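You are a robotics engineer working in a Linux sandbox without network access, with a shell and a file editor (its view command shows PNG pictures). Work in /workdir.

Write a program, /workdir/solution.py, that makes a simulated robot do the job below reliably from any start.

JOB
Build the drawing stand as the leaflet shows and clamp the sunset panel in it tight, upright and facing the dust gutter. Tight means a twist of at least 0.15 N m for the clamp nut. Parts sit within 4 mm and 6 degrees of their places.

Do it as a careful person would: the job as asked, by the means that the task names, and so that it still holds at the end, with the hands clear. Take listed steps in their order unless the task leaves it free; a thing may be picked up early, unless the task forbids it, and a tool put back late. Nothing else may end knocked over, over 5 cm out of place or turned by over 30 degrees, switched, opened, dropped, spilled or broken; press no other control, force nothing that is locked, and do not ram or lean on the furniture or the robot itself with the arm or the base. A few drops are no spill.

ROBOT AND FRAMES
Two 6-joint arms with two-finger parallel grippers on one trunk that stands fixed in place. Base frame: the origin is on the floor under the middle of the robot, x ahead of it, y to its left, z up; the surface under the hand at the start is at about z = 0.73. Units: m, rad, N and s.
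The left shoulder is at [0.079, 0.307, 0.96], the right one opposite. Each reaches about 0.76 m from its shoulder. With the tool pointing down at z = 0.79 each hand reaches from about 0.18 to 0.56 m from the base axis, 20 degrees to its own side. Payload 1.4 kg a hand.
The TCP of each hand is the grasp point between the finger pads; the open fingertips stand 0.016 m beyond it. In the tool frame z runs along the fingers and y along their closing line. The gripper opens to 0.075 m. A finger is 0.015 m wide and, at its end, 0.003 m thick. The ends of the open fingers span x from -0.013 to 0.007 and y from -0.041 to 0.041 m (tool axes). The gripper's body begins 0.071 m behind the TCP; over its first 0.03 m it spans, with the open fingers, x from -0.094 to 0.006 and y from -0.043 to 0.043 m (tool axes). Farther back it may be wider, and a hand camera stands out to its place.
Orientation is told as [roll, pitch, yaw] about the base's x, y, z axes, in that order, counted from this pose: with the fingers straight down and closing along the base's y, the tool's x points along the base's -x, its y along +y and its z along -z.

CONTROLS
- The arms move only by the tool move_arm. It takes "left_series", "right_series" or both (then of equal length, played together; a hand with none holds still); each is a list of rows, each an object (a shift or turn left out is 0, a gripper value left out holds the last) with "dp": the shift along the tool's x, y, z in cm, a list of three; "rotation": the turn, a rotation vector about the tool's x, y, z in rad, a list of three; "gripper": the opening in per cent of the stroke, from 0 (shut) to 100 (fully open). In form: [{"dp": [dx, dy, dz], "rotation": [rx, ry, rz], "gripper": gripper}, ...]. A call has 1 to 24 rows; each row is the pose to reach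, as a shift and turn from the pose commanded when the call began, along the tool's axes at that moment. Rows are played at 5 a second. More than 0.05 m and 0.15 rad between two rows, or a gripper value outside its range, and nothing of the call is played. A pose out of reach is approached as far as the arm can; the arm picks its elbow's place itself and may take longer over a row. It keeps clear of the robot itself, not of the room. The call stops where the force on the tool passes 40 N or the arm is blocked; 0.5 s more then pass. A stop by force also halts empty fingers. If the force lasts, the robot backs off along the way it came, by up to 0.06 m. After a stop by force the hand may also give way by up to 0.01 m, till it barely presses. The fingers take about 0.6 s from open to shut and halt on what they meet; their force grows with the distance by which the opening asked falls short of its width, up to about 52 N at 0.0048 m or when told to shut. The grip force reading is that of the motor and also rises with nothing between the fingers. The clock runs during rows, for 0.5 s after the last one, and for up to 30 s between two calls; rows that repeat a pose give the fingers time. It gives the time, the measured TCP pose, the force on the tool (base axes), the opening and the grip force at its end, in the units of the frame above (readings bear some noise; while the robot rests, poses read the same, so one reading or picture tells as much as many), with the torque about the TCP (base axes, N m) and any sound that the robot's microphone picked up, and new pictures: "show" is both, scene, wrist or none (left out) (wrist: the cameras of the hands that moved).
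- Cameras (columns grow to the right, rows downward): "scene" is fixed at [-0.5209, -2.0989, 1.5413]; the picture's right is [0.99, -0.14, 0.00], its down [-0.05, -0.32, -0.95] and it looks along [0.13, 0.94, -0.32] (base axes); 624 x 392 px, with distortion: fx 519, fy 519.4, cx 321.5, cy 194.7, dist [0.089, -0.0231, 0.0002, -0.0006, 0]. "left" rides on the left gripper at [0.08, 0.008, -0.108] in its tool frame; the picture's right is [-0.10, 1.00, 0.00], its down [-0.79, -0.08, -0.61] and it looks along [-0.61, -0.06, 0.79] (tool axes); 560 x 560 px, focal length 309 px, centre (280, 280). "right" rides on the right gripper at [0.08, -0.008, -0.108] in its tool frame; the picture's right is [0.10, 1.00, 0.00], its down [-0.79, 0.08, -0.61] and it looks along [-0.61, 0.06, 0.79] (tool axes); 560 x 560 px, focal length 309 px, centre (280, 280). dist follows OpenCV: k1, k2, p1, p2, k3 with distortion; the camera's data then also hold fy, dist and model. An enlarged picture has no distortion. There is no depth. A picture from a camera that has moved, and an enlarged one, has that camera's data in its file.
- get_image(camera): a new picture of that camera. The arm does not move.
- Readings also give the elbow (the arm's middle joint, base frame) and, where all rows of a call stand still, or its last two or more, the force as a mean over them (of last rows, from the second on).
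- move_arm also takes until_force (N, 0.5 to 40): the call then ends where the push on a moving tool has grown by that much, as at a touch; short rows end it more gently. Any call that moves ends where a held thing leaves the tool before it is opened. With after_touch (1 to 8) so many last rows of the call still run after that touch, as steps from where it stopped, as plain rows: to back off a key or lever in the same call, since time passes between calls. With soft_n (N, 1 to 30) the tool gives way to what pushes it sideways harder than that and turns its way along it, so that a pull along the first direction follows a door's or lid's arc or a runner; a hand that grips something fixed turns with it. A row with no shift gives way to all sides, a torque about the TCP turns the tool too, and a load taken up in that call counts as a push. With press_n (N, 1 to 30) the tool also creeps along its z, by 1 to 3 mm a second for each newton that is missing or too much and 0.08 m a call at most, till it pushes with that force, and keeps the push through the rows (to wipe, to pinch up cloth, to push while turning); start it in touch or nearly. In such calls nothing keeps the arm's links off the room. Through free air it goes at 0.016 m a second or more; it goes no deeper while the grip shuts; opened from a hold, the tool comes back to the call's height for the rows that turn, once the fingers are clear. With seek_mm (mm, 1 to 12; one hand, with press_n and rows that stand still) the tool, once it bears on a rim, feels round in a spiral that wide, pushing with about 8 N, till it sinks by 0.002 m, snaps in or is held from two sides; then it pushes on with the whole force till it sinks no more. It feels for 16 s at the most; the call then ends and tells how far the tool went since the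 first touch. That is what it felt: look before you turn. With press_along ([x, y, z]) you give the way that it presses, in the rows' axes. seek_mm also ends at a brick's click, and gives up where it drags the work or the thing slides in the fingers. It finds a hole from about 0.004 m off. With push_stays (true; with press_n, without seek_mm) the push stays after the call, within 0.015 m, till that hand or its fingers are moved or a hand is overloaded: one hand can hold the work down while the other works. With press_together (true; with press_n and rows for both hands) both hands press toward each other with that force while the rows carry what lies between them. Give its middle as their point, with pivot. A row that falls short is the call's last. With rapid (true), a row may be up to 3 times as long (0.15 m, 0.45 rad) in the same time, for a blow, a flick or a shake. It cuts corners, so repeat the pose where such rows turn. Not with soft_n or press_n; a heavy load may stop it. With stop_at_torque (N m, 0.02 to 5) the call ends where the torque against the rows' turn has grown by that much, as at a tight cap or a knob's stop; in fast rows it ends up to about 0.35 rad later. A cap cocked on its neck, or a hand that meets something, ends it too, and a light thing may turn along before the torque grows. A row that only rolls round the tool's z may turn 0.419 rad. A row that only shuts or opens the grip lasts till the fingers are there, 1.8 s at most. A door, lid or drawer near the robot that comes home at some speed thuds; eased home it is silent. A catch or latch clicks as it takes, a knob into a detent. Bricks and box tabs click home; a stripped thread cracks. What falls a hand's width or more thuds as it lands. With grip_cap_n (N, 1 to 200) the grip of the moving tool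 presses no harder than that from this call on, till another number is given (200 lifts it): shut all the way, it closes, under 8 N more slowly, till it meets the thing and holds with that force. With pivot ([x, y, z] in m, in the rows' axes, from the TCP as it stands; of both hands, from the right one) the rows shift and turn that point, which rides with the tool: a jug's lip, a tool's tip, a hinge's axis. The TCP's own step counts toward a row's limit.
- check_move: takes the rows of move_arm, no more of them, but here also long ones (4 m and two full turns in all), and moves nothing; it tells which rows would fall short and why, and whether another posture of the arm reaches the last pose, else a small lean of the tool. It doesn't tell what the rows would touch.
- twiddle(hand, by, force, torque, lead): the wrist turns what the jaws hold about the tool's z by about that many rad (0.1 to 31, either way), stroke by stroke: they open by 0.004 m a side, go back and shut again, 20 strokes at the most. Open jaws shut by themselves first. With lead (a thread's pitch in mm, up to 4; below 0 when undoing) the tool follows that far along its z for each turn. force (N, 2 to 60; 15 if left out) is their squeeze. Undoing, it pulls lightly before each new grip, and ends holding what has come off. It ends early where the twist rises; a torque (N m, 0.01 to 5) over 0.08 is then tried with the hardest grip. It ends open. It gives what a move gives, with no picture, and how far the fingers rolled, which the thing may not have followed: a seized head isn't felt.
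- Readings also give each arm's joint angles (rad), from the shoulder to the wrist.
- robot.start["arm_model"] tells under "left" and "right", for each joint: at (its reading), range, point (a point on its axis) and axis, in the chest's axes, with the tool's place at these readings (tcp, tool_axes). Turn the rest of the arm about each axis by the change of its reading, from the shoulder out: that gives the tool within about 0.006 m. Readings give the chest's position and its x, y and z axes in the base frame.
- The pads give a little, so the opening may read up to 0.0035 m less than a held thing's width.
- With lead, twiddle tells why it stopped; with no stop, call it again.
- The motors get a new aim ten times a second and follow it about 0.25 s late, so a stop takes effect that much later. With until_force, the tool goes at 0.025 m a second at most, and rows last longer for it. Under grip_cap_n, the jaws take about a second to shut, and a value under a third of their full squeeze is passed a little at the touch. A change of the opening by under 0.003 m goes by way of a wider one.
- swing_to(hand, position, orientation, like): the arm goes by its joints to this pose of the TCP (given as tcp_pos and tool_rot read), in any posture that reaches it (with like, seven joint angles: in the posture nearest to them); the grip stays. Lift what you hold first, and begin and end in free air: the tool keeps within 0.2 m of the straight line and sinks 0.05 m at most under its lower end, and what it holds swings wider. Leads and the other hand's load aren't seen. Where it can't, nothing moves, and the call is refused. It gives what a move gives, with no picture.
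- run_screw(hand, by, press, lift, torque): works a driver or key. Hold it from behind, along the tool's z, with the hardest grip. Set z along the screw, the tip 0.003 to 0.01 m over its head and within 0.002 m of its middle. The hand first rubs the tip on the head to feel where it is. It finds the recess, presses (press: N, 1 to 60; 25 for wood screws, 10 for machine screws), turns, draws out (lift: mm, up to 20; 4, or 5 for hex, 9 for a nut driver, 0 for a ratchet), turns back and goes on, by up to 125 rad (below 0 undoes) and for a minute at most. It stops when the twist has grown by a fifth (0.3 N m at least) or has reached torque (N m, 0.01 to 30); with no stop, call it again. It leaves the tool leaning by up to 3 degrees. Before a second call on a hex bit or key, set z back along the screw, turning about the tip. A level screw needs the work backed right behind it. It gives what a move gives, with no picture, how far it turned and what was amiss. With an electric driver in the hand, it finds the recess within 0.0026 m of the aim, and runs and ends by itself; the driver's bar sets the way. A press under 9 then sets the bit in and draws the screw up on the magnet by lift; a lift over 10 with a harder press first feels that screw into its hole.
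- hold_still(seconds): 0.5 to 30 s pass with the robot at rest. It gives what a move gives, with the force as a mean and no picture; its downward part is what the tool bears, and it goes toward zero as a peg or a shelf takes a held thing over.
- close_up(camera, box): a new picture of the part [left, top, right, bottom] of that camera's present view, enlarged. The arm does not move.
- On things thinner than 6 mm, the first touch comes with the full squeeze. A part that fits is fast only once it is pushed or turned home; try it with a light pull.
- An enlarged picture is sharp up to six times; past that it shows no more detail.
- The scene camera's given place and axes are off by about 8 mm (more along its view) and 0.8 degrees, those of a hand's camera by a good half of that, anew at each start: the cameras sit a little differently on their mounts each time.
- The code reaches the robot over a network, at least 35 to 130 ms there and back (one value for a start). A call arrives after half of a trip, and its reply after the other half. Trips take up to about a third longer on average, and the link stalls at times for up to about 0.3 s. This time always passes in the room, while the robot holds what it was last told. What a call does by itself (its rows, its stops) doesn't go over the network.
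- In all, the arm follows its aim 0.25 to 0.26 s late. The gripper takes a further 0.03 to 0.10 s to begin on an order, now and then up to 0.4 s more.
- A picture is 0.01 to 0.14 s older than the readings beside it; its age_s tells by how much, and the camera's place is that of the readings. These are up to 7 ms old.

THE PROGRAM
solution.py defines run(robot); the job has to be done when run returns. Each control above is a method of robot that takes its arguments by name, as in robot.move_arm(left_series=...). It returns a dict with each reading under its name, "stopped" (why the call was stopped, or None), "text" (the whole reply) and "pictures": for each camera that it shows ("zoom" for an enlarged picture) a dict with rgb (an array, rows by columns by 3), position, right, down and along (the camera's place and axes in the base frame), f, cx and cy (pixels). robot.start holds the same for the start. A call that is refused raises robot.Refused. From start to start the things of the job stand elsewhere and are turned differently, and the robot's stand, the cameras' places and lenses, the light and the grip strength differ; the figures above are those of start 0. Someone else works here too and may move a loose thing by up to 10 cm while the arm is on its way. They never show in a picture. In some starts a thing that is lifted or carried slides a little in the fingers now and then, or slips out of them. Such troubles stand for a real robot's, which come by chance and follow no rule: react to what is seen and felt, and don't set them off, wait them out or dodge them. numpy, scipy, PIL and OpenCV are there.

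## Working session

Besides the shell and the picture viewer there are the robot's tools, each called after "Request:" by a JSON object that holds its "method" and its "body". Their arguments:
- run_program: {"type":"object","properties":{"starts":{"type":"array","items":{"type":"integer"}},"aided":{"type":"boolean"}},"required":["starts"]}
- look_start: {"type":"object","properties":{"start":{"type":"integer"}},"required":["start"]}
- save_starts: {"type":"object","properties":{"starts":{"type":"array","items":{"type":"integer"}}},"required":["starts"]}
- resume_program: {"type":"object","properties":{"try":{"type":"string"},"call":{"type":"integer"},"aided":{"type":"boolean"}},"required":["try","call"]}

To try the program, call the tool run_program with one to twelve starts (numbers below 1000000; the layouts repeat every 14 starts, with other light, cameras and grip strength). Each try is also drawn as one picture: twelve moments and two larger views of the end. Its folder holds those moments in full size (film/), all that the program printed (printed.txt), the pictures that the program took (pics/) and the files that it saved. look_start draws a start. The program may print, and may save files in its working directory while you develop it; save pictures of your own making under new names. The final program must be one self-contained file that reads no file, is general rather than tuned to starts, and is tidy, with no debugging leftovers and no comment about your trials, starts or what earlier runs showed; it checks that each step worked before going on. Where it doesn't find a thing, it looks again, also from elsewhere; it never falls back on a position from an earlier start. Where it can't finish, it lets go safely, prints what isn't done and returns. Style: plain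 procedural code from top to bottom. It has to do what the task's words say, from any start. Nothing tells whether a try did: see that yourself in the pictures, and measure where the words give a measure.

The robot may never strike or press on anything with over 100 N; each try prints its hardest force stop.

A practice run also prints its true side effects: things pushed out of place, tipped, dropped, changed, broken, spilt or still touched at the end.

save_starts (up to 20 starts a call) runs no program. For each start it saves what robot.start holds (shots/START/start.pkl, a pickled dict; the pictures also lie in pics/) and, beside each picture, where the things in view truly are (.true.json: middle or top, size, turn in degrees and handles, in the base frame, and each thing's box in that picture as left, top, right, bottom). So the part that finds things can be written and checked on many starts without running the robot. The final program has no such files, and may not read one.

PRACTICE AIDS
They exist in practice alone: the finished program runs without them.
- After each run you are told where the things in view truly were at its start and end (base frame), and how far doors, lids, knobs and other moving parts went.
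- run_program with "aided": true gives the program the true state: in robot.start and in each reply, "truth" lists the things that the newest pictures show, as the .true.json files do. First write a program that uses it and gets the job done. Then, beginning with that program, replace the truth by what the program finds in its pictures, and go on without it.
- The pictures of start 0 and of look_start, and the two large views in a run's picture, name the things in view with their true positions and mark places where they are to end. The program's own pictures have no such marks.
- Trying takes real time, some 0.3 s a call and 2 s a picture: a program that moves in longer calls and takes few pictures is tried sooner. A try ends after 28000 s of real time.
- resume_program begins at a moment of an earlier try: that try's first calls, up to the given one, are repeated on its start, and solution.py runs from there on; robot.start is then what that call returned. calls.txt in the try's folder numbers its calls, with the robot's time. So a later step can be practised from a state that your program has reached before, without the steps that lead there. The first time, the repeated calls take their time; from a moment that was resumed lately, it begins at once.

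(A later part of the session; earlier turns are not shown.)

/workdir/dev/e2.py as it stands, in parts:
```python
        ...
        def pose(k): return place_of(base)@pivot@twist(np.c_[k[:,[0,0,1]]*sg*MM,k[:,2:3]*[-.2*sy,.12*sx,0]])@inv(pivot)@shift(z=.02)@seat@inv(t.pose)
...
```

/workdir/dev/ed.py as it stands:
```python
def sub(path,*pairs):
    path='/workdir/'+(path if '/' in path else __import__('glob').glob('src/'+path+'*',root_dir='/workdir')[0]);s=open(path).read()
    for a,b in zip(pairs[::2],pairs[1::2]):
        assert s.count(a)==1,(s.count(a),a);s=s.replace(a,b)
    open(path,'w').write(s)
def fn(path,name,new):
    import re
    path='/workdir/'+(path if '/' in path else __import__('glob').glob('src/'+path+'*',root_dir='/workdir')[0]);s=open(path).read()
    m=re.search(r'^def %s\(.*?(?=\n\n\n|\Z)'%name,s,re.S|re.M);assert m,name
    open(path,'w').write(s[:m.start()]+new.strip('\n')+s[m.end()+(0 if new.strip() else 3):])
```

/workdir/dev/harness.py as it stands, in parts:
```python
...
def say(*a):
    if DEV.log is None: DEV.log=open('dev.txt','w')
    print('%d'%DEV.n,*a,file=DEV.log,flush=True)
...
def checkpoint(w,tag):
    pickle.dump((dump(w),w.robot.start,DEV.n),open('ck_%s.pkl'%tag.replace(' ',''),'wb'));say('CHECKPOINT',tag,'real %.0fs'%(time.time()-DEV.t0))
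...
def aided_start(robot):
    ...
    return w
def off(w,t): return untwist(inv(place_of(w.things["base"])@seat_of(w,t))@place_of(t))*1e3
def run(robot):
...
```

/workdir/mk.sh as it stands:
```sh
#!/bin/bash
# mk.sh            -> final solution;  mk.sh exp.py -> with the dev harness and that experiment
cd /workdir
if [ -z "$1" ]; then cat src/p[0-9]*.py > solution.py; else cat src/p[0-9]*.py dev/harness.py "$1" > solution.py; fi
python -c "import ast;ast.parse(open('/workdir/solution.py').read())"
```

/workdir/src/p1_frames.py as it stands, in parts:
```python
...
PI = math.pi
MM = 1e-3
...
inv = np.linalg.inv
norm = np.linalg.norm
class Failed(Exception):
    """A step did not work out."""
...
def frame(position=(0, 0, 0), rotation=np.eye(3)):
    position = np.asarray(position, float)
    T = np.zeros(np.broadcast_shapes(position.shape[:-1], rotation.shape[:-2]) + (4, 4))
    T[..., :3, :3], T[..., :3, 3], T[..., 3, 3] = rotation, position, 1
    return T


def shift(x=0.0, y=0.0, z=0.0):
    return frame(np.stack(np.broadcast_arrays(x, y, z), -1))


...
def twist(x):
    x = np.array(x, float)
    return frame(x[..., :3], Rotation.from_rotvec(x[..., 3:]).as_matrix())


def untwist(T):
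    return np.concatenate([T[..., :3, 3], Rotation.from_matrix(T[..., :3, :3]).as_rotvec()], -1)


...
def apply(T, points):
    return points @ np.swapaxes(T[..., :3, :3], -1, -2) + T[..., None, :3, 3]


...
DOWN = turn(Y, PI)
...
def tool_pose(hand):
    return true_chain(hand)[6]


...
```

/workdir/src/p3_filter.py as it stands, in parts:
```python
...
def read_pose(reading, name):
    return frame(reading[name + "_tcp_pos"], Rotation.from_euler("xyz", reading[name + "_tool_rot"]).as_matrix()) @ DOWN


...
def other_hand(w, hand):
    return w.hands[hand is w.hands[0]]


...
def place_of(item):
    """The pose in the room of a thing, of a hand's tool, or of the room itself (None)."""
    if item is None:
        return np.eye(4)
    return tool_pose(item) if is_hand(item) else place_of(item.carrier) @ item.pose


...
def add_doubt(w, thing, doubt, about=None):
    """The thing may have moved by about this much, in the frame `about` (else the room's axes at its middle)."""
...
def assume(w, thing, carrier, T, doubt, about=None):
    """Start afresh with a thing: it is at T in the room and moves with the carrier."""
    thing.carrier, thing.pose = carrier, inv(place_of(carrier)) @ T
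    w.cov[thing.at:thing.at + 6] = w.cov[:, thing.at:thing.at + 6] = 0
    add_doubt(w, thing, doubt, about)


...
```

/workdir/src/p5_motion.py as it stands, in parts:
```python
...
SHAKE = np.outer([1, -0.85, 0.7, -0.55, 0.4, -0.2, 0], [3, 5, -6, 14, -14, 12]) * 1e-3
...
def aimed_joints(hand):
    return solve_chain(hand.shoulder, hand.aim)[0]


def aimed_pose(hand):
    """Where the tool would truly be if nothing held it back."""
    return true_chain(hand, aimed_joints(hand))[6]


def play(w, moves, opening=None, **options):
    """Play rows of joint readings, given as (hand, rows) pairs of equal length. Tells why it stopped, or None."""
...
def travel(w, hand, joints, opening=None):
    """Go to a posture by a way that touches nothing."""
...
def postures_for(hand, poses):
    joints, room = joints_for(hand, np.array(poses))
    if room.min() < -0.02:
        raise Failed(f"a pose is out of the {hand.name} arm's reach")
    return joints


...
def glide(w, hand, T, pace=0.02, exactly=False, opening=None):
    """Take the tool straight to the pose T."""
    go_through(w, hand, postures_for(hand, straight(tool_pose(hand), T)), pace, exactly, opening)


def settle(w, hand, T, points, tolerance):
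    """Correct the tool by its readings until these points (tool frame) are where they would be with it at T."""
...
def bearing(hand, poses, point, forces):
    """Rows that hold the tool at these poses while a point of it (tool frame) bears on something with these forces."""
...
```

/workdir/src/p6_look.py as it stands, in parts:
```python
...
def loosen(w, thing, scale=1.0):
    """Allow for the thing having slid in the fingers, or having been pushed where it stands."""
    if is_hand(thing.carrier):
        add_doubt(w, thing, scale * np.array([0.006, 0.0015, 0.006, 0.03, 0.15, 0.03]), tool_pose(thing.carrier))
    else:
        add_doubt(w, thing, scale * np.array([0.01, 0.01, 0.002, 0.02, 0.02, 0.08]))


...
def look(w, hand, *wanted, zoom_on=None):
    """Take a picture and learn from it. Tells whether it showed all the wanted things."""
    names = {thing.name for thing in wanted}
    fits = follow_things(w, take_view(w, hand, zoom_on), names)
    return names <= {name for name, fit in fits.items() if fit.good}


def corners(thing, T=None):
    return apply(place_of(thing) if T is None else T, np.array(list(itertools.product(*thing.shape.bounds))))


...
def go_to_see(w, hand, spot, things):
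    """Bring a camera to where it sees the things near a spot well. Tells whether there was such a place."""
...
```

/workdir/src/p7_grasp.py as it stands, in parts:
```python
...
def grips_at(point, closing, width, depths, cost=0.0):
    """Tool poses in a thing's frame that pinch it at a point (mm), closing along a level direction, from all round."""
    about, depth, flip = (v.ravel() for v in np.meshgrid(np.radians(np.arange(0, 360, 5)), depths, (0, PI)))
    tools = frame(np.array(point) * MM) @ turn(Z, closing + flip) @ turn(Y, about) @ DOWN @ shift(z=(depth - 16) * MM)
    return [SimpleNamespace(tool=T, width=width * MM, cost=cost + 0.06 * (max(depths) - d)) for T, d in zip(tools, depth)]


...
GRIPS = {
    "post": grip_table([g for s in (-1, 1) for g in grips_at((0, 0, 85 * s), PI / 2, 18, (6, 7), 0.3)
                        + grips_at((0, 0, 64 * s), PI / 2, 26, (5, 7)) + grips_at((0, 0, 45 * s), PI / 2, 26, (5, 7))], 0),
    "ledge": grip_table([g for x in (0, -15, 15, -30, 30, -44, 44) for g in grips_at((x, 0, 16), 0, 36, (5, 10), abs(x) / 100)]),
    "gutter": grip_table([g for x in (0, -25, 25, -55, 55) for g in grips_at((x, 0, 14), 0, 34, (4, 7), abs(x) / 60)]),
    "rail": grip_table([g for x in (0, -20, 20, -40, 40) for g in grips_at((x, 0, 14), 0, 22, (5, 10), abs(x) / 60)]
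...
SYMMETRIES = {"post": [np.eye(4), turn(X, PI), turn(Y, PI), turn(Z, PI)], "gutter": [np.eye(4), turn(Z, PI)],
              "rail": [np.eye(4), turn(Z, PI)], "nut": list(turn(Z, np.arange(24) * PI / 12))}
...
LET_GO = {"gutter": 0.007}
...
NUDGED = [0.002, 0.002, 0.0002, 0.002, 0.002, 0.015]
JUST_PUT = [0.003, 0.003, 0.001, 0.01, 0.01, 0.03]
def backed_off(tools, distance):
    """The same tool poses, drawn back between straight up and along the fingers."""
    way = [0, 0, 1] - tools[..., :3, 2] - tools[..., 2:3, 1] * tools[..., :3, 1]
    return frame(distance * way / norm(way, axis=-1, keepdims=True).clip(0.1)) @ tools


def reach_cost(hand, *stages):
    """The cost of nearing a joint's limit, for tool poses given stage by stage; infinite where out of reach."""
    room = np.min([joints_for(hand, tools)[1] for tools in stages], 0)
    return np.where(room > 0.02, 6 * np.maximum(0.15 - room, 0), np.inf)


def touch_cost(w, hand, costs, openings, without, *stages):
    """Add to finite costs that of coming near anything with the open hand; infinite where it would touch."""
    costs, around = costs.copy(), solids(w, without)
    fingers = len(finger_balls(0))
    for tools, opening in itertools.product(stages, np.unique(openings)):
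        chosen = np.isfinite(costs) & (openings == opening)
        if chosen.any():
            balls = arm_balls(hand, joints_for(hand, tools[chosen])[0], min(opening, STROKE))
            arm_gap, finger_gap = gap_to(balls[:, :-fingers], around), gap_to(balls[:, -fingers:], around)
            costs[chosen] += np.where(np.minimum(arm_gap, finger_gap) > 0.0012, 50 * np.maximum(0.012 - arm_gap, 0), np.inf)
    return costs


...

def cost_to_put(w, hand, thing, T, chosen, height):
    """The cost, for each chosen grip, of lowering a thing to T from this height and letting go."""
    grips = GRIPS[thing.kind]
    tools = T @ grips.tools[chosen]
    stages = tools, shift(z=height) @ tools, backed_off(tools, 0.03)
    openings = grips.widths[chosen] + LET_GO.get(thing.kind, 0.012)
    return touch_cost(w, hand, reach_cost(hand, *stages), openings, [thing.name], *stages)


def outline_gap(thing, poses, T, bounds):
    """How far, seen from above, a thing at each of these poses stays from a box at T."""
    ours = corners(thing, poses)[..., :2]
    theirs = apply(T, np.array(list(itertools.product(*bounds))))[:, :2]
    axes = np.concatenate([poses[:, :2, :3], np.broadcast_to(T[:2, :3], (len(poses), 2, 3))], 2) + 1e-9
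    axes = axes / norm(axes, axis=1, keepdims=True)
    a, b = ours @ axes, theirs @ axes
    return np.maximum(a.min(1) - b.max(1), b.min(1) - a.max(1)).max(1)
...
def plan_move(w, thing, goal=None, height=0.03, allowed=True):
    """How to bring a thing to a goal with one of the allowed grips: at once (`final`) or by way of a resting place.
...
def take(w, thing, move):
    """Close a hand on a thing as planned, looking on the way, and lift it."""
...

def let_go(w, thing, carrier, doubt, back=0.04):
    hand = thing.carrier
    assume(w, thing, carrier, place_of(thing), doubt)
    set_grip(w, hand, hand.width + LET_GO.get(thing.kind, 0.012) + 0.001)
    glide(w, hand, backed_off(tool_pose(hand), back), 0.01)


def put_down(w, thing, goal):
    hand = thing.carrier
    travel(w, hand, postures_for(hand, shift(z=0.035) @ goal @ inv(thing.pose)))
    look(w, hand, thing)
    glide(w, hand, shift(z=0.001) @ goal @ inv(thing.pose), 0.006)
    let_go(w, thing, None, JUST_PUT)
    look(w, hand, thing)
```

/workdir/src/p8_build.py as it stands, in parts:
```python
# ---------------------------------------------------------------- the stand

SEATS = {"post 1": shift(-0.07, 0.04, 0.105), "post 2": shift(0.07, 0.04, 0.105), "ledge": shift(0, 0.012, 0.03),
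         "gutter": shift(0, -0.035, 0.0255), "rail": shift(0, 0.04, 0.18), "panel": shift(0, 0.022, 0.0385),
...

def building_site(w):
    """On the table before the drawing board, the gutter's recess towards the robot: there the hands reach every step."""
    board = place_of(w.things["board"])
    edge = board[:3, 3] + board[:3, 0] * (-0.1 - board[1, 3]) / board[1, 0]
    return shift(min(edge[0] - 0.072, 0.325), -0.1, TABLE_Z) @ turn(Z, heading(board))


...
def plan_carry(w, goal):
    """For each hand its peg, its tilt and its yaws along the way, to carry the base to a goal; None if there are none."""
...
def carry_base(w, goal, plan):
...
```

View /workdir/start0/pics/000_scene.png

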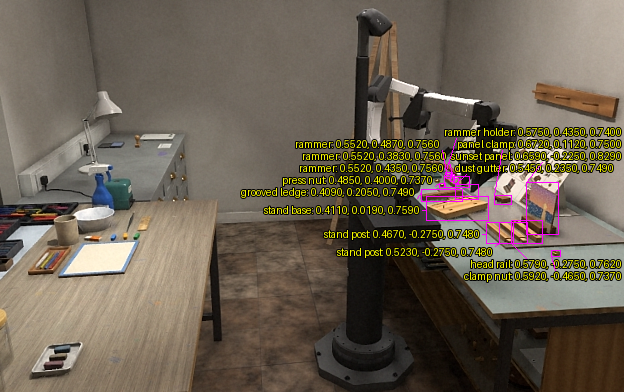

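```bash
cd /workdir && cat > src/p9_fit.py <<'EOF'
# ---------------------------------------------------------------- fitting the parts

def joint(parent, seat, entry, corner=(0, 0), tilts=(0, 0), push=0.0):
    """A part's seat on its parent and how far above it the two first meet (mm).

    A part that goes into a sharp-edged hole leads with a corner (mm), tilted about x and y, and is pushed
    into the hole's corner (N) before it is righted.
    """
    return SimpleNamespace(parent=parent, seat=frame(np.array(seat) * MM), entry=entry * MM,
                           corner=np.array(corner) * MM, tilts=np.array(tilts), push=push)


JOINTS = {"post 1": joint("base", (-70, 40, 105), 20, (9, 5), (0.2, 0.12), 2.5),
          "post 2": joint("base", (70, 40, 105), 20, (9, 5), (0.2, 0.12), 2.5),
          "ledge": joint("base", (0, 12, 30), 14),
          "gutter": joint("base", (0, -35, 25.5), 4.5, (100, 17), (0.12, 0.02), 1.0),
          "rail": joint("base", (0, 40, 180), 20),
          "panel": joint("ledge", (0, 10, 8.5), 15.5, (0, 3), (0.15, 0), 0.6),
          "clamp": joint("rail", (0, -7.6, 10), 25),
          "nut": joint("rail", (0, 0, 32), 15)}
# The way into a hole, row by row: inset from its corner (mm), height over its rim (mm), and the shares of
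# the tilt, of the sideways push and of the downward push.
WAY_IN = np.array([np.interp(range(24), [0, 4, 9, 11, 19, 23], column) for column in
                   ([3, 3, 0, 0, 0, 0], [2.5, -2, -2.5, -2.5, -3, -4.5], [1, 1, 1, 1, 0, 0],
                    [0, 0, 0.8, 1, 1, 0], [0, 0.6, 1, 1, 1, 0.8])]).T
SEATED = [0.0004, 0.0004, 0.0002, 0.003, 0.003, 0.006]


def parent_of(w, thing):
    return w.things[JOINTS[thing.name].parent]


def seat_of(w, thing):
    """Where the thing belongs in its parent's frame, turned (if it is symmetric) the way nearest to how it is now."""
    seats = JOINTS[thing.name].seat @ SYMMETRIES.get(thing.kind, [np.eye(4)])
    return seats[norm(untwist(inv(place_of(thing)) @ place_of(parent_of(w, thing)) @ seats)[:, 3:], axis=1).argmin()]


def meeting_points(thing, seat):
    """Points, in the thing's frame, where it meets its parent."""
    if thing.kind in ("clamp", "nut"):
        return apply(inv(seat), JOINTS["nut"].seat[:3, 3] + 0.008 * np.array([[1, 0, 0], [-1, 0, 0]]))
    return corners(thing, np.eye(4))[np.argsort(corners(thing, seat)[:, 2])[:4]]


def seat_miss(w, thing, seat):
    """How far these points are from their places, in the parent's axes."""
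    points = meeting_points(thing, seat)
    return apply(inv(place_of(parent_of(w, thing))) @ place_of(thing), points) - apply(seat, points)


def above_seat(w, thing, seat, height, front=0.0):
    """The tool pose that holds the thing this high above its seat."""
    return place_of(parent_of(w, thing)) @ shift(0, -front, height) @ seat @ inv(thing.pose)


def mouth(thing):
    """The middle of where the thing first meets its parent, in the parent's frame."""
    fit = JOINTS[thing.name]
    return apply(fit.seat, meeting_points(thing, fit.seat)).mean(0) + [0, 0, fit.entry]


def look_from_both(w, hand, thing):
    """Look at the thing and its parent with the hand that fits it and, enlarged, with the other one."""
    parent = parent_of(w, thing)
    around = apply(place_of(parent), mouth(thing) + 0.06 * np.r_[np.eye(3), -np.eye(3)])
    return any([look(w, hand, thing, parent), look(w, other_hand(w, hand), thing, parent, zoom_on=np.r_[corners(thing), around])])


def way_in(w, thing, seat, signs):
    """Tool poses, the point that bears (tool frame) and the forces, to enter by the corner with these signs."""
    fit, parent = JOINTS[thing.name], place_of(parent_of(w, thing))
    inset, height, tilt, sideways, downward = WAY_IN.T[..., None]
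    toward = signs * (fit.corner > 0)
    pivot = frame(mouth(thing) + [*signs * fit.corner, 0])
    steps = twist(np.c_[-inset * toward * MM, height * MM, tilt * fit.tilts * [-signs[1], signs[0]], 0 * tilt])
    tools = parent @ pivot @ steps @ inv(pivot) @ shift(z=fit.entry) @ seat @ inv(thing.pose)
    forces = np.c_[sideways * fit.push * toward, -downward * max(fit.push, 1.5)] @ parent[:3, :3].T
    return tools, (inv(tools[-1]) @ parent @ pivot)[:3, 3], forces


def corners_to_try(w, thing, seat):
    """The signs of the hole's corners by which the arm can bring the thing in, the easiest first."""
    hand = thing.carrier
    signs = np.array([(1, -1), (-1, -1)] + [(1, 1), (-1, 1)] * (thing.kind == "post"))
    tools = np.array([way_in(w, thing, seat, s)[0][9] for s in signs])
    costs = reach_cost(hand, tools) + 0.01 * w.random.random(len(signs))
    costs = touch_cost(w, hand, costs, np.full(len(signs), hand.width), [thing.name], tools)
    return signs[np.argsort(costs)[:max(np.isfinite(costs).sum(), 1)]]


def bring_over_seat(w, thing, seat):
    hand, entry, parent = thing.carrier, JOINTS[thing.name].entry, parent_of(w, thing)
    front = 0.04 if thing.kind in ("ledge", "panel") else 0
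    travel(w, hand, postures_for(hand, above_seat(w, thing, seat, entry + 0.018, front)))
    loosen(w, thing, 0.3)
    if not look(w, hand, thing):
        raise Failed(f"the {thing.name} is no longer held as it was")
    glide(w, hand, above_seat(w, thing, seat, entry + 0.01), 0.008, True)
    go_to_see(w, other_hand(w, hand), apply(place_of(parent), mouth(thing))[0], [thing, parent])
    look_from_both(w, hand, thing)


def relax(w, hand):
    """Let the tool stay where its load holds it."""
    hand.aim = read_pose(w.reading, hand.name)
    play(w, [(hand, list(aimed_joints(hand) + 0.6 * SHAKE))])


def enter_seat(w, thing, seat):
    hand, entry = thing.carrier, JOINTS[thing.name].entry
    for _, signs in zip(range(6), itertools.cycle(corners_to_try(w, thing, seat))):
        for _ in range(3):
            points = apply(thing.pose, meeting_points(thing, seat))
            settle(w, hand, way_in(w, thing, seat, signs)[0][0], points, 0.0008)
            look_from_both(w, hand, thing)
            tools, point, forces = way_in(w, thing, seat, signs)
            say('miss', (apply(tool_pose(hand), points) - apply(tools[0], points)).ravel() * 1e3)
            if abs(apply(tool_pose(hand), points) - apply(tools[0], points)).max() < 0.0013:
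                break
        press_through(w, hand, bearing(hand, tools, point, forces))
        say('lowered', signs, seat_miss(w, thing, seat).ravel() * 1e3)
        if seat_miss(w, thing, seat)[:, 2].mean() < entry - 0.003:
            return
        loosen(w, thing, 0.15)
        add_doubt(w, w.things["base"], NUDGED)
        look_from_both(w, hand, thing)
        say('stuck', seat_miss(w, thing, seat).ravel() * 1e3)
        if seat_miss(w, thing, seat)[:, 2].max() < entry - 0.0025:
            return
        press_through(w, hand, postures_for(hand, shift(z=np.linspace(0, 0.01, 5)) @ aimed_pose(hand)))
    raise Failed(f"the {thing.name} does not enter its seat")


def lower_home(w, thing, seat):
    """Slide an entered part down until it stops."""
    hand, parent = thing.carrier, place_of(parent_of(w, thing))
    relax(w, hand)
    depth = max(seat_miss(w, thing, seat)[:, 2].mean(), 0) + 0.001
    tools = frame(-np.linspace(0, depth, int(depth / 0.0025) + 3)[:, None] * parent[:3, 2]) @ tool_pose(hand)
    point = apply(thing.pose, meeting_points(thing, seat)).mean(0)
    press_through(w, hand, bearing(hand, tools, point, np.array([0, 0, -1.5])))
    say('home', seat_miss(w, thing, seat).ravel() * 1e3)


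def fit_part(w, thing, seat):
    hand, parent = thing.carrier, parent_of(w, thing)
    bring_over_seat(w, thing, seat)
    enter_seat(w, thing, seat)
    lower_home(w, thing, seat)
    let_go(w, thing, parent, place_of(parent) @ seat, 4 * np.array(SEATED))
    add_doubt(w, w.things["base"], NUDGED)
    look_from_both(w, hand, thing)
    say('released', seat_miss(w, thing, seat).ravel() * 1e3)
    assume(w, thing, parent, place_of(parent) @ seat, SEATED)


EOF
cd dev && python - <<'EOF'
from ed import *
fn('p5','ease','''
def press_through(w, hand, rows, **options):
    """Play rows whether or not something holds the tool back. A tremor keeps the joints free."""
    tremor = 0.6 * SHAKE[0] * (-1) ** np.arange(len(rows))[:, None]
    tremor[-1] = 0
    return play(w, [(hand, rows + tremor)], **options)
''')
sub('p8',open('../src/p8_build.py').read().split('the stand\n\n')[1].split('def building_site')[0],'')
sub('p7','''def let_go(w, thing, carrier, doubt, back=0.04):
    hand = thing.carrier
    assume(w, thing, carrier, place_of(thing), doubt)''','''def let_go(w, thing, carrier, T, doubt, back=0.04):
    hand = thing.carrier
    assume(w, thing, carrier, T, doubt)''','let_go(w, thing, None, JUST_PUT)','let_go(w, thing, None, goal, JUST_PUT)',
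'50 * np.maximum(0.012 - arm_gap, 0), np.inf)','(130 * np.maximum(0.012 - arm_gap, 0)) ** 2, np.inf)',
'+ grips_at((0, 0, 64 * s), PI / 2, 26, (5, 7)) + grips_at((0, 0, 45 * s), PI / 2, 26, (5, 7))], 0),',
'+ [g for z in (64, 45, 25) for g in grips_at((0, 0, z * s), PI / 2, 26, (5, 7), z / 200)]], 0),',
'PI / 2, 18, (6, 7), 0.3)','PI / 2, 18, (6, 7), 0.6)')
fn('p7','cost_to_put','''
def cost_to_put(w, hand, thing, T, chosen, height):
    """The cost, for each chosen grip, of lowering a thing to T from this height and letting go.

    It is better if the hand's own camera has the thing's foot in view, and not from straight above.
    """
    grips = GRIPS[thing.kind]
    tools = T @ grips.tools[chosen]
    stages = tools, shift(z=height) @ tools, backed_off(tools, 0.03)
    cameras = tools @ hand.mount
    sight = [*T[:2, 3], corners(thing, T)[:, 2].min()] - cameras[:, :3, 3]
    sight /= norm(sight, axis=1)[:, None]
    blind = ((sight * cameras[:, :3, 2]).sum(1) < 0.79) | (sight[:, 2] < -0.95)
    openings = grips.widths[chosen] + LET_GO.get(thing.kind, 0.012)
    return touch_cost(w, hand, reach_cost(hand, *stages) + 0.4 * blind, openings, [thing.name], *stages)
''')
sub('dev/harness.py','inv(place_of(w.things["base"])@seat_of(w,t))','inv(place_of(parent_of(w,t))@seat_of(w,t))')
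EOF
cat > e1.py <<'EOF'
def do(w,n):
    t=w.things[n];par=parent_of(w,t);g=GRIPS[t.kind]
    for k in range(3):
        m=plan_move(w,t,place_of(par)@JOINTS[n].seat,JOINTS[n].entry+.018,allowed=(g.tools[:,2,2]<-.999) if n=='nut' else g.widths>.01);seat=inv(place_of(par))@m.goal
        take(w,t,m)
        say('in hand',untwist(t.pose@g.tools[m.grip])*1e3,untwist(g.tools[m.grip]@DOWN)*1e3,m.cost,m.final)
        if m.final: break
        put_down(w,t,m.goal)
    checkpoint(w,'took'+n)
    fit_part(w,t,seat);checkpoint(w,n)
def experiment(robot):
    w=aided_start(robot);checkpoint(w,'survey')
    site=building_site(w);carry_base(w,site,plan_carry(w,site));checkpoint(w,'base')
    for n in ['post 1','post 2','ledge','gutter','rail']: do(w,n)
EOF
cd .. && ./mk.sh dev/e1.py; cat dev/t_plan.py
```

```text
from common import *
for s in map(int,sys.argv[1:]):
    w=pickle.load(open('/workdir/tmp/w%d.pkl'%s,'rb'));T=w.things
    site=building_site(w);T['base'].pose=site;print('start',s,site[:2,3])
    for n in ['post 1','post 2','ledge','gutter','rail','panel','clamp','nut']:
        t=T[n]
        for k in range(3 if n!='panel' else 0):
            t0=time.time();g=GRIPS[t.kind]
            try: m=plan_move(w,t,site@SEATS[n],.03,allowed=(g.tools[:,2,2]<-.999) if n=='nut' else g.widths>.01)
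            except Failed as e: print('  ',n,e);break
            G=g.tools[m.grip];sk=untwist(inv(place_of(t)@G)@m.tool)[3:]
            print('  ',n,m.hand.name,'final' if m.final else 'stage %s'%m.goal[:2,3],'cost %.1f'%m.cost,'at',G[:3,3]*1e3,'tilt %.0f'%np.degrees(np.arctan2(-G[2,0],-G[2,2])),'skew',sk,'%.1fs'%(time.time()-t0))
            if m.final: break
            t.pose=m.goal
        t.pose=site@SEATS[n]
```

Request:
{"method": "run_program", "body": {"starts": [0,4,11], "aided": true}}

```text
start 0: the program ran to its end; ended at 488 s after 260 calls; force stops 0; side effects: none; picture: runs/024_start0/film.png
truly, at the start (base frame, m): stand base middle [0.411, 0.019, 0.759], turned -160.0 degrees; stand post middle [0.467, -0.275, 0.748], turned -180.0 degrees; stand post middle [0.523, -0.275, 0.748], turned -180.0 degrees; head rail middle [0.579, -0.275, 0.762], turned -90.0 degrees; grooved ledge middle [0.409, 0.205, 0.749], turned -175.0 degrees; dust gutter middle [0.545, 0.235, 0.749], turned -90.0 degrees; sunset panel middle [0.659, -0.225, 0.829], turned -90.0 degrees; panel clamp middle [0.672, 0.112, 0.75], turned 14.0 degrees; clamp nut middle [0.592, -0.465, 0.737], turned 171.0 degrees; press nut middle [0.485, 0.4, 0.737], turned -90.0 degrees; press nut middle [0.485, 0.47, 0.737], turned -90.0 degrees; rammer middle [0.552, 0.435, 0.756], turned -90.0 degrees; rammer middle [0.552, 0.383, 0.756], turned -90.0 degrees; rammer middle [0.552, 0.487, 0.756], turned -90.0 degrees; rammer holder middle [0.575, 0.435, 0.74], turned -90.0 degrees; rammer middle [0.598, 0.409, 0.756], turned -90.0 degrees
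truly, at the end (base frame, m): stand base middle [0.327, -0.102, 0.752], turned -88.0 degrees; stand post middle [0.365, -0.03, 0.835], turned -88.0 degrees; stand post middle [0.37, -0.171, 0.835], turned -88.0 degrees; head rail middle [0.367, -0.1, 0.934], turned -88.0 degrees; grooved ledge middle [0.339, -0.101, 0.772], turned -88.0 degrees; dust gutter middle [0.292, -0.102, 0.765], turned -88.0 degrees; sunset panel middle [0.66, -0.225, 0.829], turned -90.0 degrees; panel clamp middle [0.672, 0.112, 0.75], turned 14.0 degrees; clamp nut middle [0.592, -0.465, 0.737], turned 171.0 degrees; slotted block middle [0.657, -0.225, 0.753], turned -90.0 degrees; drawing board middle [0.682, -0.025, 0.734], turned -90.0 degrees

start 4: the program ran to its end; ended at 354 s after 193 calls; force stops 0; side effects: none; picture: runs/024_start4/film.png
truly, at the start (base frame, m): stand base middle [0.354, 0.014, 0.76], turned -39.0 degrees; stand post middle [0.417, -0.238, 0.748], turned -178.0 degrees; stand post middle [0.473, -0.236, 0.748], turned -178.0 degrees; head rail middle [0.645, -0.397, 0.759], turned -38.0 degrees; grooved ledge middle [0.352, 0.265, 0.75], turned -50.0 degrees; dust gutter middle [0.474, 0.275, 0.749], turned -88.0 degrees; sunset panel middle [0.607, -0.18, 0.829], turned -88.0 degrees; panel clamp middle [0.552, 0.324, 0.75], turned 161.0 degrees; clamp nut middle [0.621, -0.024, 0.746], turned -118.0 degrees; slotted block middle [0.605, -0.18, 0.753], turned -88.0 degrees; drawing board middle [0.621, 0.021, 0.734], turned -88.0 degrees; drawing stand leaflet middle [0.75, 0.146, 0.872], turned -88.0 degrees
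truly, at the end (base frame, m): stand base middle [0.313, -0.101, 0.752], turned -88.0 degrees; stand post middle [0.351, -0.03, 0.835], turned -88.0 degrees; stand post middle [0.355, -0.17, 0.835], turned -88.0 degrees; head rail middle [0.353, -0.1, 0.934], turned 92.0 degrees; grooved ledge middle [0.325, -0.1, 0.772], turned -88.0 degrees; dust gutter middle [0.278, -0.102, 0.765], turned -88.0 degrees; sunset panel middle [0.607, -0.18, 0.829], turned -88.0 degrees; panel clamp middle [0.552, 0.324, 0.75], turned 161.0 degrees; clamp nut middle [0.621, -0.024, 0.746], turned -118.0 degrees; slotted block middle [0.605, -0.18, 0.753], turned -88.0 degrees; drawing board middle [0.621, 0.021, 0.734], turned -88.0 degrees

start 11: the program ran to its end; ended at 327 s after 178 calls; force stops 0; side effects: none; picture: runs/024_start11/film.png
truly, at the start (base frame, m): stand base middle [0.433, 0.035, 0.761], turned 179.0 degrees; stand post middle [0.417, -0.275, 0.748], turned -180.0 degrees; stand post middle [0.473, -0.275, 0.748], turned -180.0 degrees; head rail middle [0.529, -0.275, 0.762], turned -90.0 degrees; grooved ledge middle [0.34, 0.257, 0.748], turned 0.0 degrees; dust gutter middle [0.559, 0.247, 0.749], turned 105.0 degrees; sunset panel middle [0.609, -0.225, 0.829], turned -90.0 degrees; panel clamp middle [0.328, 0.158, 0.741], turned 40.0 degrees; clamp nut middle [0.512, -0.494, 0.737], turned 98.0 degrees; slotted block middle [0.607, -0.225, 0.753], turned -90.0 degrees
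truly, at the end (base frame, m): stand base middle [0.313, -0.098, 0.752], turned -93.0 degrees; stand post middle [0.357, -0.03, 0.835], turned -93.0 degrees; stand post middle [0.349, -0.17, 0.835], turned -93.0 degrees; head rail middle [0.529, -0.275, 0.762], turned -90.0 degrees; grooved ledge middle [0.325, -0.099, 0.772], turned -93.0 degrees; dust gutter middle [0.555, 0.248, 0.749], turned 105.0 degrees; sunset panel middle [0.61, -0.225, 0.829], turned -90.0 degrees; panel clamp middle [0.328, 0.158, 0.741], turned 40.0 degrees; clamp nut middle [0.512, -0.494, 0.737], turned 98.0 degrees; rammer holder middle [0.525, 0.435, 0.74], turned -90.0 degrees; drawing stand leaflet middle [0.766, 0.095, 0.872], turned -90.0 degrees; drawing board middle [0.632, -0.025, 0.734], turned -90.0 degrees; yoke plate middle [0.533, 0.665, 0.735], turned -90.0 degrees; pressure bar middle [0.594, 0.665, 0.737], turned -90.0 degrees; press base middle [0.44, 0.665, 0.797], turned -90.0 degrees; drawing board middle [0.51, 0.437, 0.416], turned -90.0 degrees
.05), 0.01)
    ~~~~~^^^^^^^^^^^^^^^^^^^^^^^^^^^^^^^^^^^^^^^^^^^^^^^^^^
  File "solution.py", line 828, in glide
    go_through(w, hand, postures_for(hand, straight(tool_pose(hand), T)), pace, exactly, opening)
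    ~~~~~~~~~~^^^^^^^^^^^^^^^^^^^^^^^^^^^^^^^^^^^^^^^^^^^^^^^^^^^^^^^^^^^^^^^^^^^^^^^^^^^^^^^^^^^
  File "solution.py", line 799, in go_through
    raise Failed(f"the {hand.name} arm did not get there ({stopped or 'it fell short'})")
<run_path>.Failed: the left arm did not get there (stopped in row 6 (left hand): the held thing left the tool; the commanded pose is now the measured one)
```

```bash
cd /workdir; for s in 0 4 11; do echo == $s; grep -v -e ' mv ' -e LOOK runs/024_start$s/dev.txt | cut -c1-170 | tr -s ' '; done
```

```text
== 0
26 CHECKPOINT survey real 61s
44 CHECKPOINT base real 113s
55 in hand [ -3.3 0.3 0.8 -1.1 -25.3 15. ] [ 0. 8.4 -71.1 -1702.1 1702.1 793.7] 0.8400000000000001 True
55 CHECKPOINT tookpost 1 real 139s
67 miss [-1.4 -0.2 -0.9 -1.4 -0.3 -0.9 -1.3 -0.3 -0.7 -1.3 -0.2 -0.8]
72 miss [-1.3 0.1 0.2 -1.3 0.1 0.1 -1.2 0.1 0.2 -1.2 0.1 0.2]
77 miss [-0.5 0. 0.4 -0.5 0. 0.5 -0.5 0. 0.5 -0.5 0. 0.5]
78 lowered [1 1] [ 1.1 7.2 17.9 0.9 7.2 17.6 0.9 6.9 17.6 1.1 6.9 17.9]
80 stuck [ 1.7 -0.6 17.6 1.5 -0.6 18.1 1.5 -0.9 18.3 1.7 -0.9 17.8]
86 miss [-0.1 0.3 -0. -0.1 0.3 -0.1 -0.1 0.3 -0. -0.1 0.3 -0. ]
87 lowered [-1 1] [-15.6 7.4 21.2 -15.7 7.4 20.9 -15.7 7.2 19.6 -15.6 7.2 19.9]
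89 stuck [-16. 4.5 21.6 -16.1 4.5 21.5 -16.1 4.3 20.4 -16. 4.3 20.5]
93 miss [-1.8 -0.8 -0.5 -1.8 -0.7 -0.4 -1.8 -0.8 -0.3 -1.8 -0.8 -0.3]
97 miss [-0.6 -1. -1.5 -0.6 -1. -1.5 -0.6 -1. -1.4 -0.6 -1. -1.4]
101 miss [-1. 0.8 0.1 -1. 0.8 0.1 -1. 0.8 0.1 -1. 0.8 0. ]
102 lowered [1 1] [ 1.7 2.5 15.7 1.5 2.5 15.6 1.5 2.3 15.7 1.7 2.3 15.8]
104 home [ 1.2 1.5 -0.1 1.2 1.5 -0.1 1.2 1.4 0.1 1.2 1.4 0.1]
108 released [ 0.9 -0.4 -0.5 1. -0.4 -0.4 1. -0.4 -0.4 0.9 -0.4 -0.4]
108 CHECKPOINT post 1 real 259s
118 in hand [ -2.7 0. 1. 4.8 -36.7 -5.9] [ 0. 7.4 -69.2 -1643.3 1643.3 855.4] 0.7699213337199996 True
118 CHECKPOINT tookpost 2 real 282s
129 miss [ 0.1 0.9 -0.6 0.1 0.8 -0.7 0.1 0.8 -0.7 0.1 0.9 -0.6]
130 lowered [-1 1] [ 0.1 6.2 18.1 -0. 6.2 17.8 -0. 6. 17.7 0.1 6. 18. ]
132 stuck [ 0.1 -0.4 18.5 -0.1 -0.4 18.9 -0.1 -0.6 18.8 0.1 -0.6 18.4]
139 miss [-2. 1.6 -0.8 -2. 1.5 -0.7 -1.8 1.5 -0.7 -1.9 1.6 -0.8]
144 miss [-0.3 1.6 -0.1 -0.3 1.5 -0.1 -0.2 1.5 -0.2 -0.2 1.6 -0.2]
147 miss [-0.7 -0.2 -1.4 -0.7 -0.2 -1.4 -0.7 -0.2 -1.4 -0.7 -0.2 -1.4]
148 lowered [1 1] [ 2.1 3.2 16.9 2. 3.2 16.7 2. 3.1 16.9 2.1 3.1 17. ]
150 home [ 2.3 2.5 -0.1 2.2 2.5 -0.2 2.2 2.2 -0.2 2.3 2.2 -0. ]
154 released [ 0.8 0.1 0.5 0.7 0.1 0.5 0.7 -0.1 0.6 0.8 -0.1 0.6]
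154 CHECKPOINT post 2 real 380s
164 in hand [-1.1 -0.1 0.8 -3.5 -6.2 -0.7] [ 0. -0. 22. 0. -0. 3141.6] 5.398315580992717 False
182 in hand [ 1.2 -0. -0.7 1.4 0.1 3. ] [ -31. 0. 21.9 0. -174.5 0. ] 3.6049306934049565 True
182 CHECKPOINT tookledge real 433s
193 miss [-0.9 0.3 -0.6 -0.9 0.4 -0.5 -0.3 0.4 -0.2 -0.3 0.3 -0.2]
194 lowered [ 1 -1] [ 0.1 0.2 9.4 0.2 0.2 9.4 0.2 -0.7 9.4 0.1 -0.7 9.4]
196 home [-0.3 -0.6 -0.7 -0.2 -0.6 -0.8 -0.2 -0.8 -0.7 -0.3 -0.8 -0.6]
200 released [-0.2 -0.5 0.2 -0.2 -0.5 0.2 -0.2 -0.4 0.1 -0.2 -0.4 0.1]
200 CHECKPOINT ledge real 480s
210 in hand [ -0.8 0.3 -0.9 -10.4 16.5 2. ] [ -5.1 0. 24.9 0. -436.3 0. ] 0.4417993877991493 True
210 CHECKPOINT tookgutter real 500s
222 miss [-0.8 -0.2 0.7 -0.8 -0.2 0.7 -0.9 -0.2 0.4 -0.9 -0.2 0.4]
223 lowered [-1 -1] [1.4 0.7 1.3 1.5 0.7 1.3 1.5 0.4 1.6 1.4 0.4 1.6]
225 home [ 0.5 -0.9 -2.2 0.6 -0.9 -2. 0.6 -1.5 -1.3 0.5 -1.5 -1.5]
229 released [-0.3 0.4 -1.1 -0. 0.4 -1. -0.1 -0.9 0.2 -0.3 -0.9 0.2]
229 CHECKPOINT gutter real 553s
240 in hand [ 0.3 0.1 0.4 -0.6 12.1 -3.6] [ 1.6 0. 19.8 0. 261.8 0. ] 0.750379097519176 True
240 CHECKPOINT tookrail real 575s
250 miss [-0.7 1.3 0.9 -0.7 1.3 1. -0.3 1.4 0.4 -0.3 1.3 0.3]
253 miss [-0. 0.4 -0.5 -0. 0.4 -0.4 0.2 0.4 -0.6 0.2 0.4 -0.6]
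254 lowered [-1 -1] [ 1.1 -0.2 13.7 1.1 -0.2 13.6 1.1 -0.4 15.2 1.1 -0.4 15.3]
256 home [ 0.4 0.4 0.8 0.4 0.4 0.9 0.4 -0.1 1.1 0.4 -0.1 0.9]
260 released [-0.3 -0.2 0.5 -0.3 -0.2 0.5 -0.3 -0.1 0.3 -0.3 -0.1 0.4]
260 CHECKPOINT rail real 625s
== 4
26 CHECKPOINT survey real 58s
43 CHECKPOINT base real 102s
54 in hand [-1.8 -0.4 1.2 -2.2 -1.2 3.3] [ 0. 8.2 -90.7 -1643.3 1643.3 855.4] 1.06 True
54 CHECKPOINT tookpost 1 real 129s
65 miss [-0.2 -0. -0.4 -0.2 -0. -0.4 -0.2 -0. -0.4 -0.2 -0. -0.4]
66 lowered [1 1] [ 1.5 4.5 17. 1.4 4.5 16.8 1.4 4.3 16.8 1.5 4.3 17. ]
68 home [ 1.5 2.1 -0.7 1.4 2.1 -0.8 1.4 1.9 -0.7 1.5 1.9 -0.7]
72 released [ 0.4 -0.4 0. 0.9 -0.4 0.1 0.9 0.3 0. 0.4 0.3 -0. ]
72 CHECKPOINT post 1 real 175s
83 in hand [ -2.9 0.2 0.5 17.2 -25.9 -5. ] [ 0. 8.4 -71.1 -1702.1 1702.1 793.7] 0.8606896220246263 True
83 CHECKPOINT tookpost 2 real 196s
94 miss [-0.9 0. -0.4 -0.9 0.1 -0.4 -1. 0.1 -0.4 -1. 0. -0.4]
95 lowered [1 1] [ 2.3 2.1 15.3 2.2 2.1 15.3 2.2 2. 15.4 2.3 2. 15.5]
97 home [ 1.3 1.2 -0.4 1.1 1.2 -0.4 1.1 1. -0.4 1.3 1. -0.4]
101 released [ 2.3 -1.4 -0.9 2.2 -1.4 -0.8 2.2 -1.5 -0.8 2.3 -1.5 -0.8]
101 CHECKPOINT post 2 real 238s
111 in hand [-1. -0.2 0.8 4.4 -1.5 -1.7] [ -31. 0. 21.9 0. -174.5 0. ] 4.213961475411903 True
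111 CHECKPOINT tookledge real 256s
123 miss [0.2 0.7 0.7 0.2 0.9 0.7 1.1 0.9 0.9 1.2 0.7 0.9]
124 lowered [-1 -1] [ 1.3 -1. 7.9 1.4 -1. 8.1 1.4 -1.4 8.7 1.3 -1.4 8.5]
126 home [ 0.6 -0.6 0.3 0.6 -0.6 0.4 0.6 -0.7 1. 0.6 -0.7 0.9]
130 released [-0.2 -0.4 0.3 -0.2 -0.4 0.3 -0.2 -0.3 -0. -0.2 -0.3 0. ]
130 CHECKPOINT ledge real 307s
140 in hand [ -1.6 -0.1 1. 4.5 -5.8 -15.5] [ -5.1 0. 24.9 0. -436.3 0. ] 0.4417993877991493 True
140 CHECKPOINT tookgutter real 330s
152 miss [-1.8 6.3 2.7 -1.8 6.1 2.6 -2.7 6.1 0.8 -2.7 6.3 1. ]
158 miss [-0.7 -0. -0.2 -0.7 0.1 0.1 0.1 0.2 0.2 0.2 0. -0.1]
159 lowered [ 1 -1] [-1.5 -0.4 0.3 -1.6 -0.4 0.5 -1.6 0. -1.1 -1.5 0. -1.3]
161 home [-2.3 0.6 -0. -2.4 0.6 0. -2.4 1. -2. -2.3 1. -2. ]
165 released [-0.1 0.2 -1.3 0.2 0.2 -1.2 0.2 -1.6 -0.6 -0.1 -1.6 -0.8]
165 CHECKPOINT gutter real 403s
175 in hand [ 0.4 -0.2 -2.4 -10.1 0.5 1.4] [ -3.4 0. 18.9 0. -610.9 0. ] 0.3665191429188095 True
175 CHECKPOINT tookrail real 424s
186 miss [ 0.3 -0.7 0.4 0.3 -0.7 0.4 -0.1 -0.7 0. -0.1 -0.7 0.1]
187 lowered [ 1 -1] [ 1.4 -1.2 14. 1.3 -1.2 14.1 1.3 -0.2 12.8 1.5 -0.2 12.7]
189 home [-0.1 -0.8 -0.2 -0.1 -0.8 -0.2 -0.1 -1. 0.3 -0.1 -1. 0.3]
193 released [ 0.8 -0.2 -0.3 0.8 -0.2 -0.4 0.8 -0.4 0.4 0.8 -0.4 0.4]
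193 CHECKPOINT rail real 471s
== 11
26 CHECKPOINT survey real 58s
43 CHECKPOINT base real 109s
54 in hand [-0.7 0.3 3.2 6.6 -0.8 -8. ] [ 0. 8.4 -71.1 -1702.1 1702.1 793.7] 0.8400000000000001 True
54 CHECKPOINT tookpost 1 real 136s
66 miss [-1.4 -0. -1.2 -1.5 -0. -1.2 -1.5 0. -1.1 -1.4 0. -1.1]
74 miss [-0.2 -0.9 -1.5 -0.3 -0.9 -1.5 -0.3 -0.9 -1.5 -0.2 -0.9 -1.5]
79 miss [-0.1 0.6 -0.4 -0.2 0.6 -0.5 -0.2 0.7 -0.5 -0.1 0.7 -0.4]
80 lowered [1 1] [ 1.6 1.7 15.5 1.6 1.6 15.7 1.5 1.6 15.6 1.5 1.7 15.4]
82 home [ 1.7 1.1 -0. 1.7 1.1 0.1 1.7 1.1 -0. 1.7 1.1 -0.1]
86 released [ 1.4 -0.8 0.2 1.4 -0.8 0.1 1.5 -0.8 0.2 1.5 -0.8 0.2]
86 CHECKPOINT post 1 real 211s
97 in hand [ -1.3 0.4 2.6 5.6 -11.8 2.5] [ 0. 8.4 -71.1 -1702.1 1702.1 793.7] 0.8764344296896387 True
97 CHECKPOINT tookpost 2 real 234s
108 miss [-1. 1.1 -0.2 -1. 1. -0.1 -0.8 1. -0.1 -0.8 1.1 -0.2]
109 lowered [-1 1] [-1.3 5.3 17.3 -1.4 5.3 17. -1.4 5.3 16.9 -1.3 5.3 17.1]
111 stuck [ 0.8 -0.4 17. 0.8 -0.4 17.4 0.8 -0.5 17.6 0.8 -0.5 17.2]
116 miss [-2.3 -0.1 -0.8 -2.3 -0.1 -0.7 -2.2 -0.2 -0.6 -2.2 -0.1 -0.7]
119 miss [-0.5 0.1 -0.1 -0.5 0. -0. -0.4 0. -0. -0.4 0.1 -0. ]
120 lowered [1 1] [ 1.8 4.2 16.3 1.7 4.2 16.1 1.7 4.1 16.3 1.8 4.1 16.5]
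122 home [ 2.3 3.3 -0.3 2.1 3.3 -0.4 2.1 3.1 -0.3 2.3 3.1 -0.2]
126 released [1. 0.3 0.1 0.8 0.3 0.1 0.8 0.1 0.1 1. 0.1 0.1]
126 CHECKPOINT post 2 real 303s
136 in hand [-1. 0. 0. -4.4 1.8 -0. ] [-0. 0. 22. 0. -0. 0.] 5.445169027562651 False
152 in hand [-0.5 0.2 -1.6 7.7 -4.3 8.7] [ 31. -0. 21.9 273.8 -0. 3129.6] 3.7529326901300366 True
152 CHECKPOINT tookledge real 363s
162 miss [ 0.7 -0.6 -1. 0.7 -0.6 -1. 0.8 -0.6 -0.7 0.8 -0.7 -0.7]
163 lowered [-1 -1] [-0.5 -1.2 9.2 -0.7 -1.2 9.2 -0.7 -0.5 9. -0.5 -0.5 9. ]
165 home [ 0.7 0.1 -0.1 0.8 0.1 -0.1 0.8 -0.2 -0.3 0.7 -0.2 -0.4]
169 released [ 0.2 -0.2 0. 0.1 -0.2 0. 0.1 -0. 0.1 0.2 -0. 0.1]
169 CHECKPOINT ledge real 417s
178 Traceback (most recent call last):
 File "solution.py", line 1509, in run
 try: experiment(robot)
 ~~~~~~~~~~^^^^^^^
 File "solution.py", line 1532, in experiment
 for n in ['post 1','post 2','ledge','gutter','rail']: do(w,n)
 ~~^^^^^
 File "solution.py", line 1523, in do
 take(w,t,m)
 ~~~~^^^^^^^
 File "solution.py", line 1173, in take
 glide(w, hand, backed_off(tool_pose(hand), 0.05), 0.01)
 ~~~~~^^^^^^^^^^^^^^^^^^^^^^^^^^^^^^^^^^^^^^^^^^^^^^^^^^
 File "solution.py", line 828, in glide
 go_through(w, hand, postures_for(hand, straight(tool_pose(hand), T)), pace, exactly, opening)
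 ~~~~~~~~~~^^^^^^^^^^^^^^^^^^^^^^^^^^^^^^^^^^^^^^^^^^^^^^^^^^^^^^^^^^^^^^^^^^^^^^^^^^^^^^^^^^^
 File "solution.py", line 799, in go_through
 raise Failed(f"the {hand.name} arm did not get there ({stopped or 'it fell short'})")
<run_path>.Failed: the left arm did not get there (stopped in row 6 (left hand): the held thing left the tool; the commanded pose is now the measured one)
```

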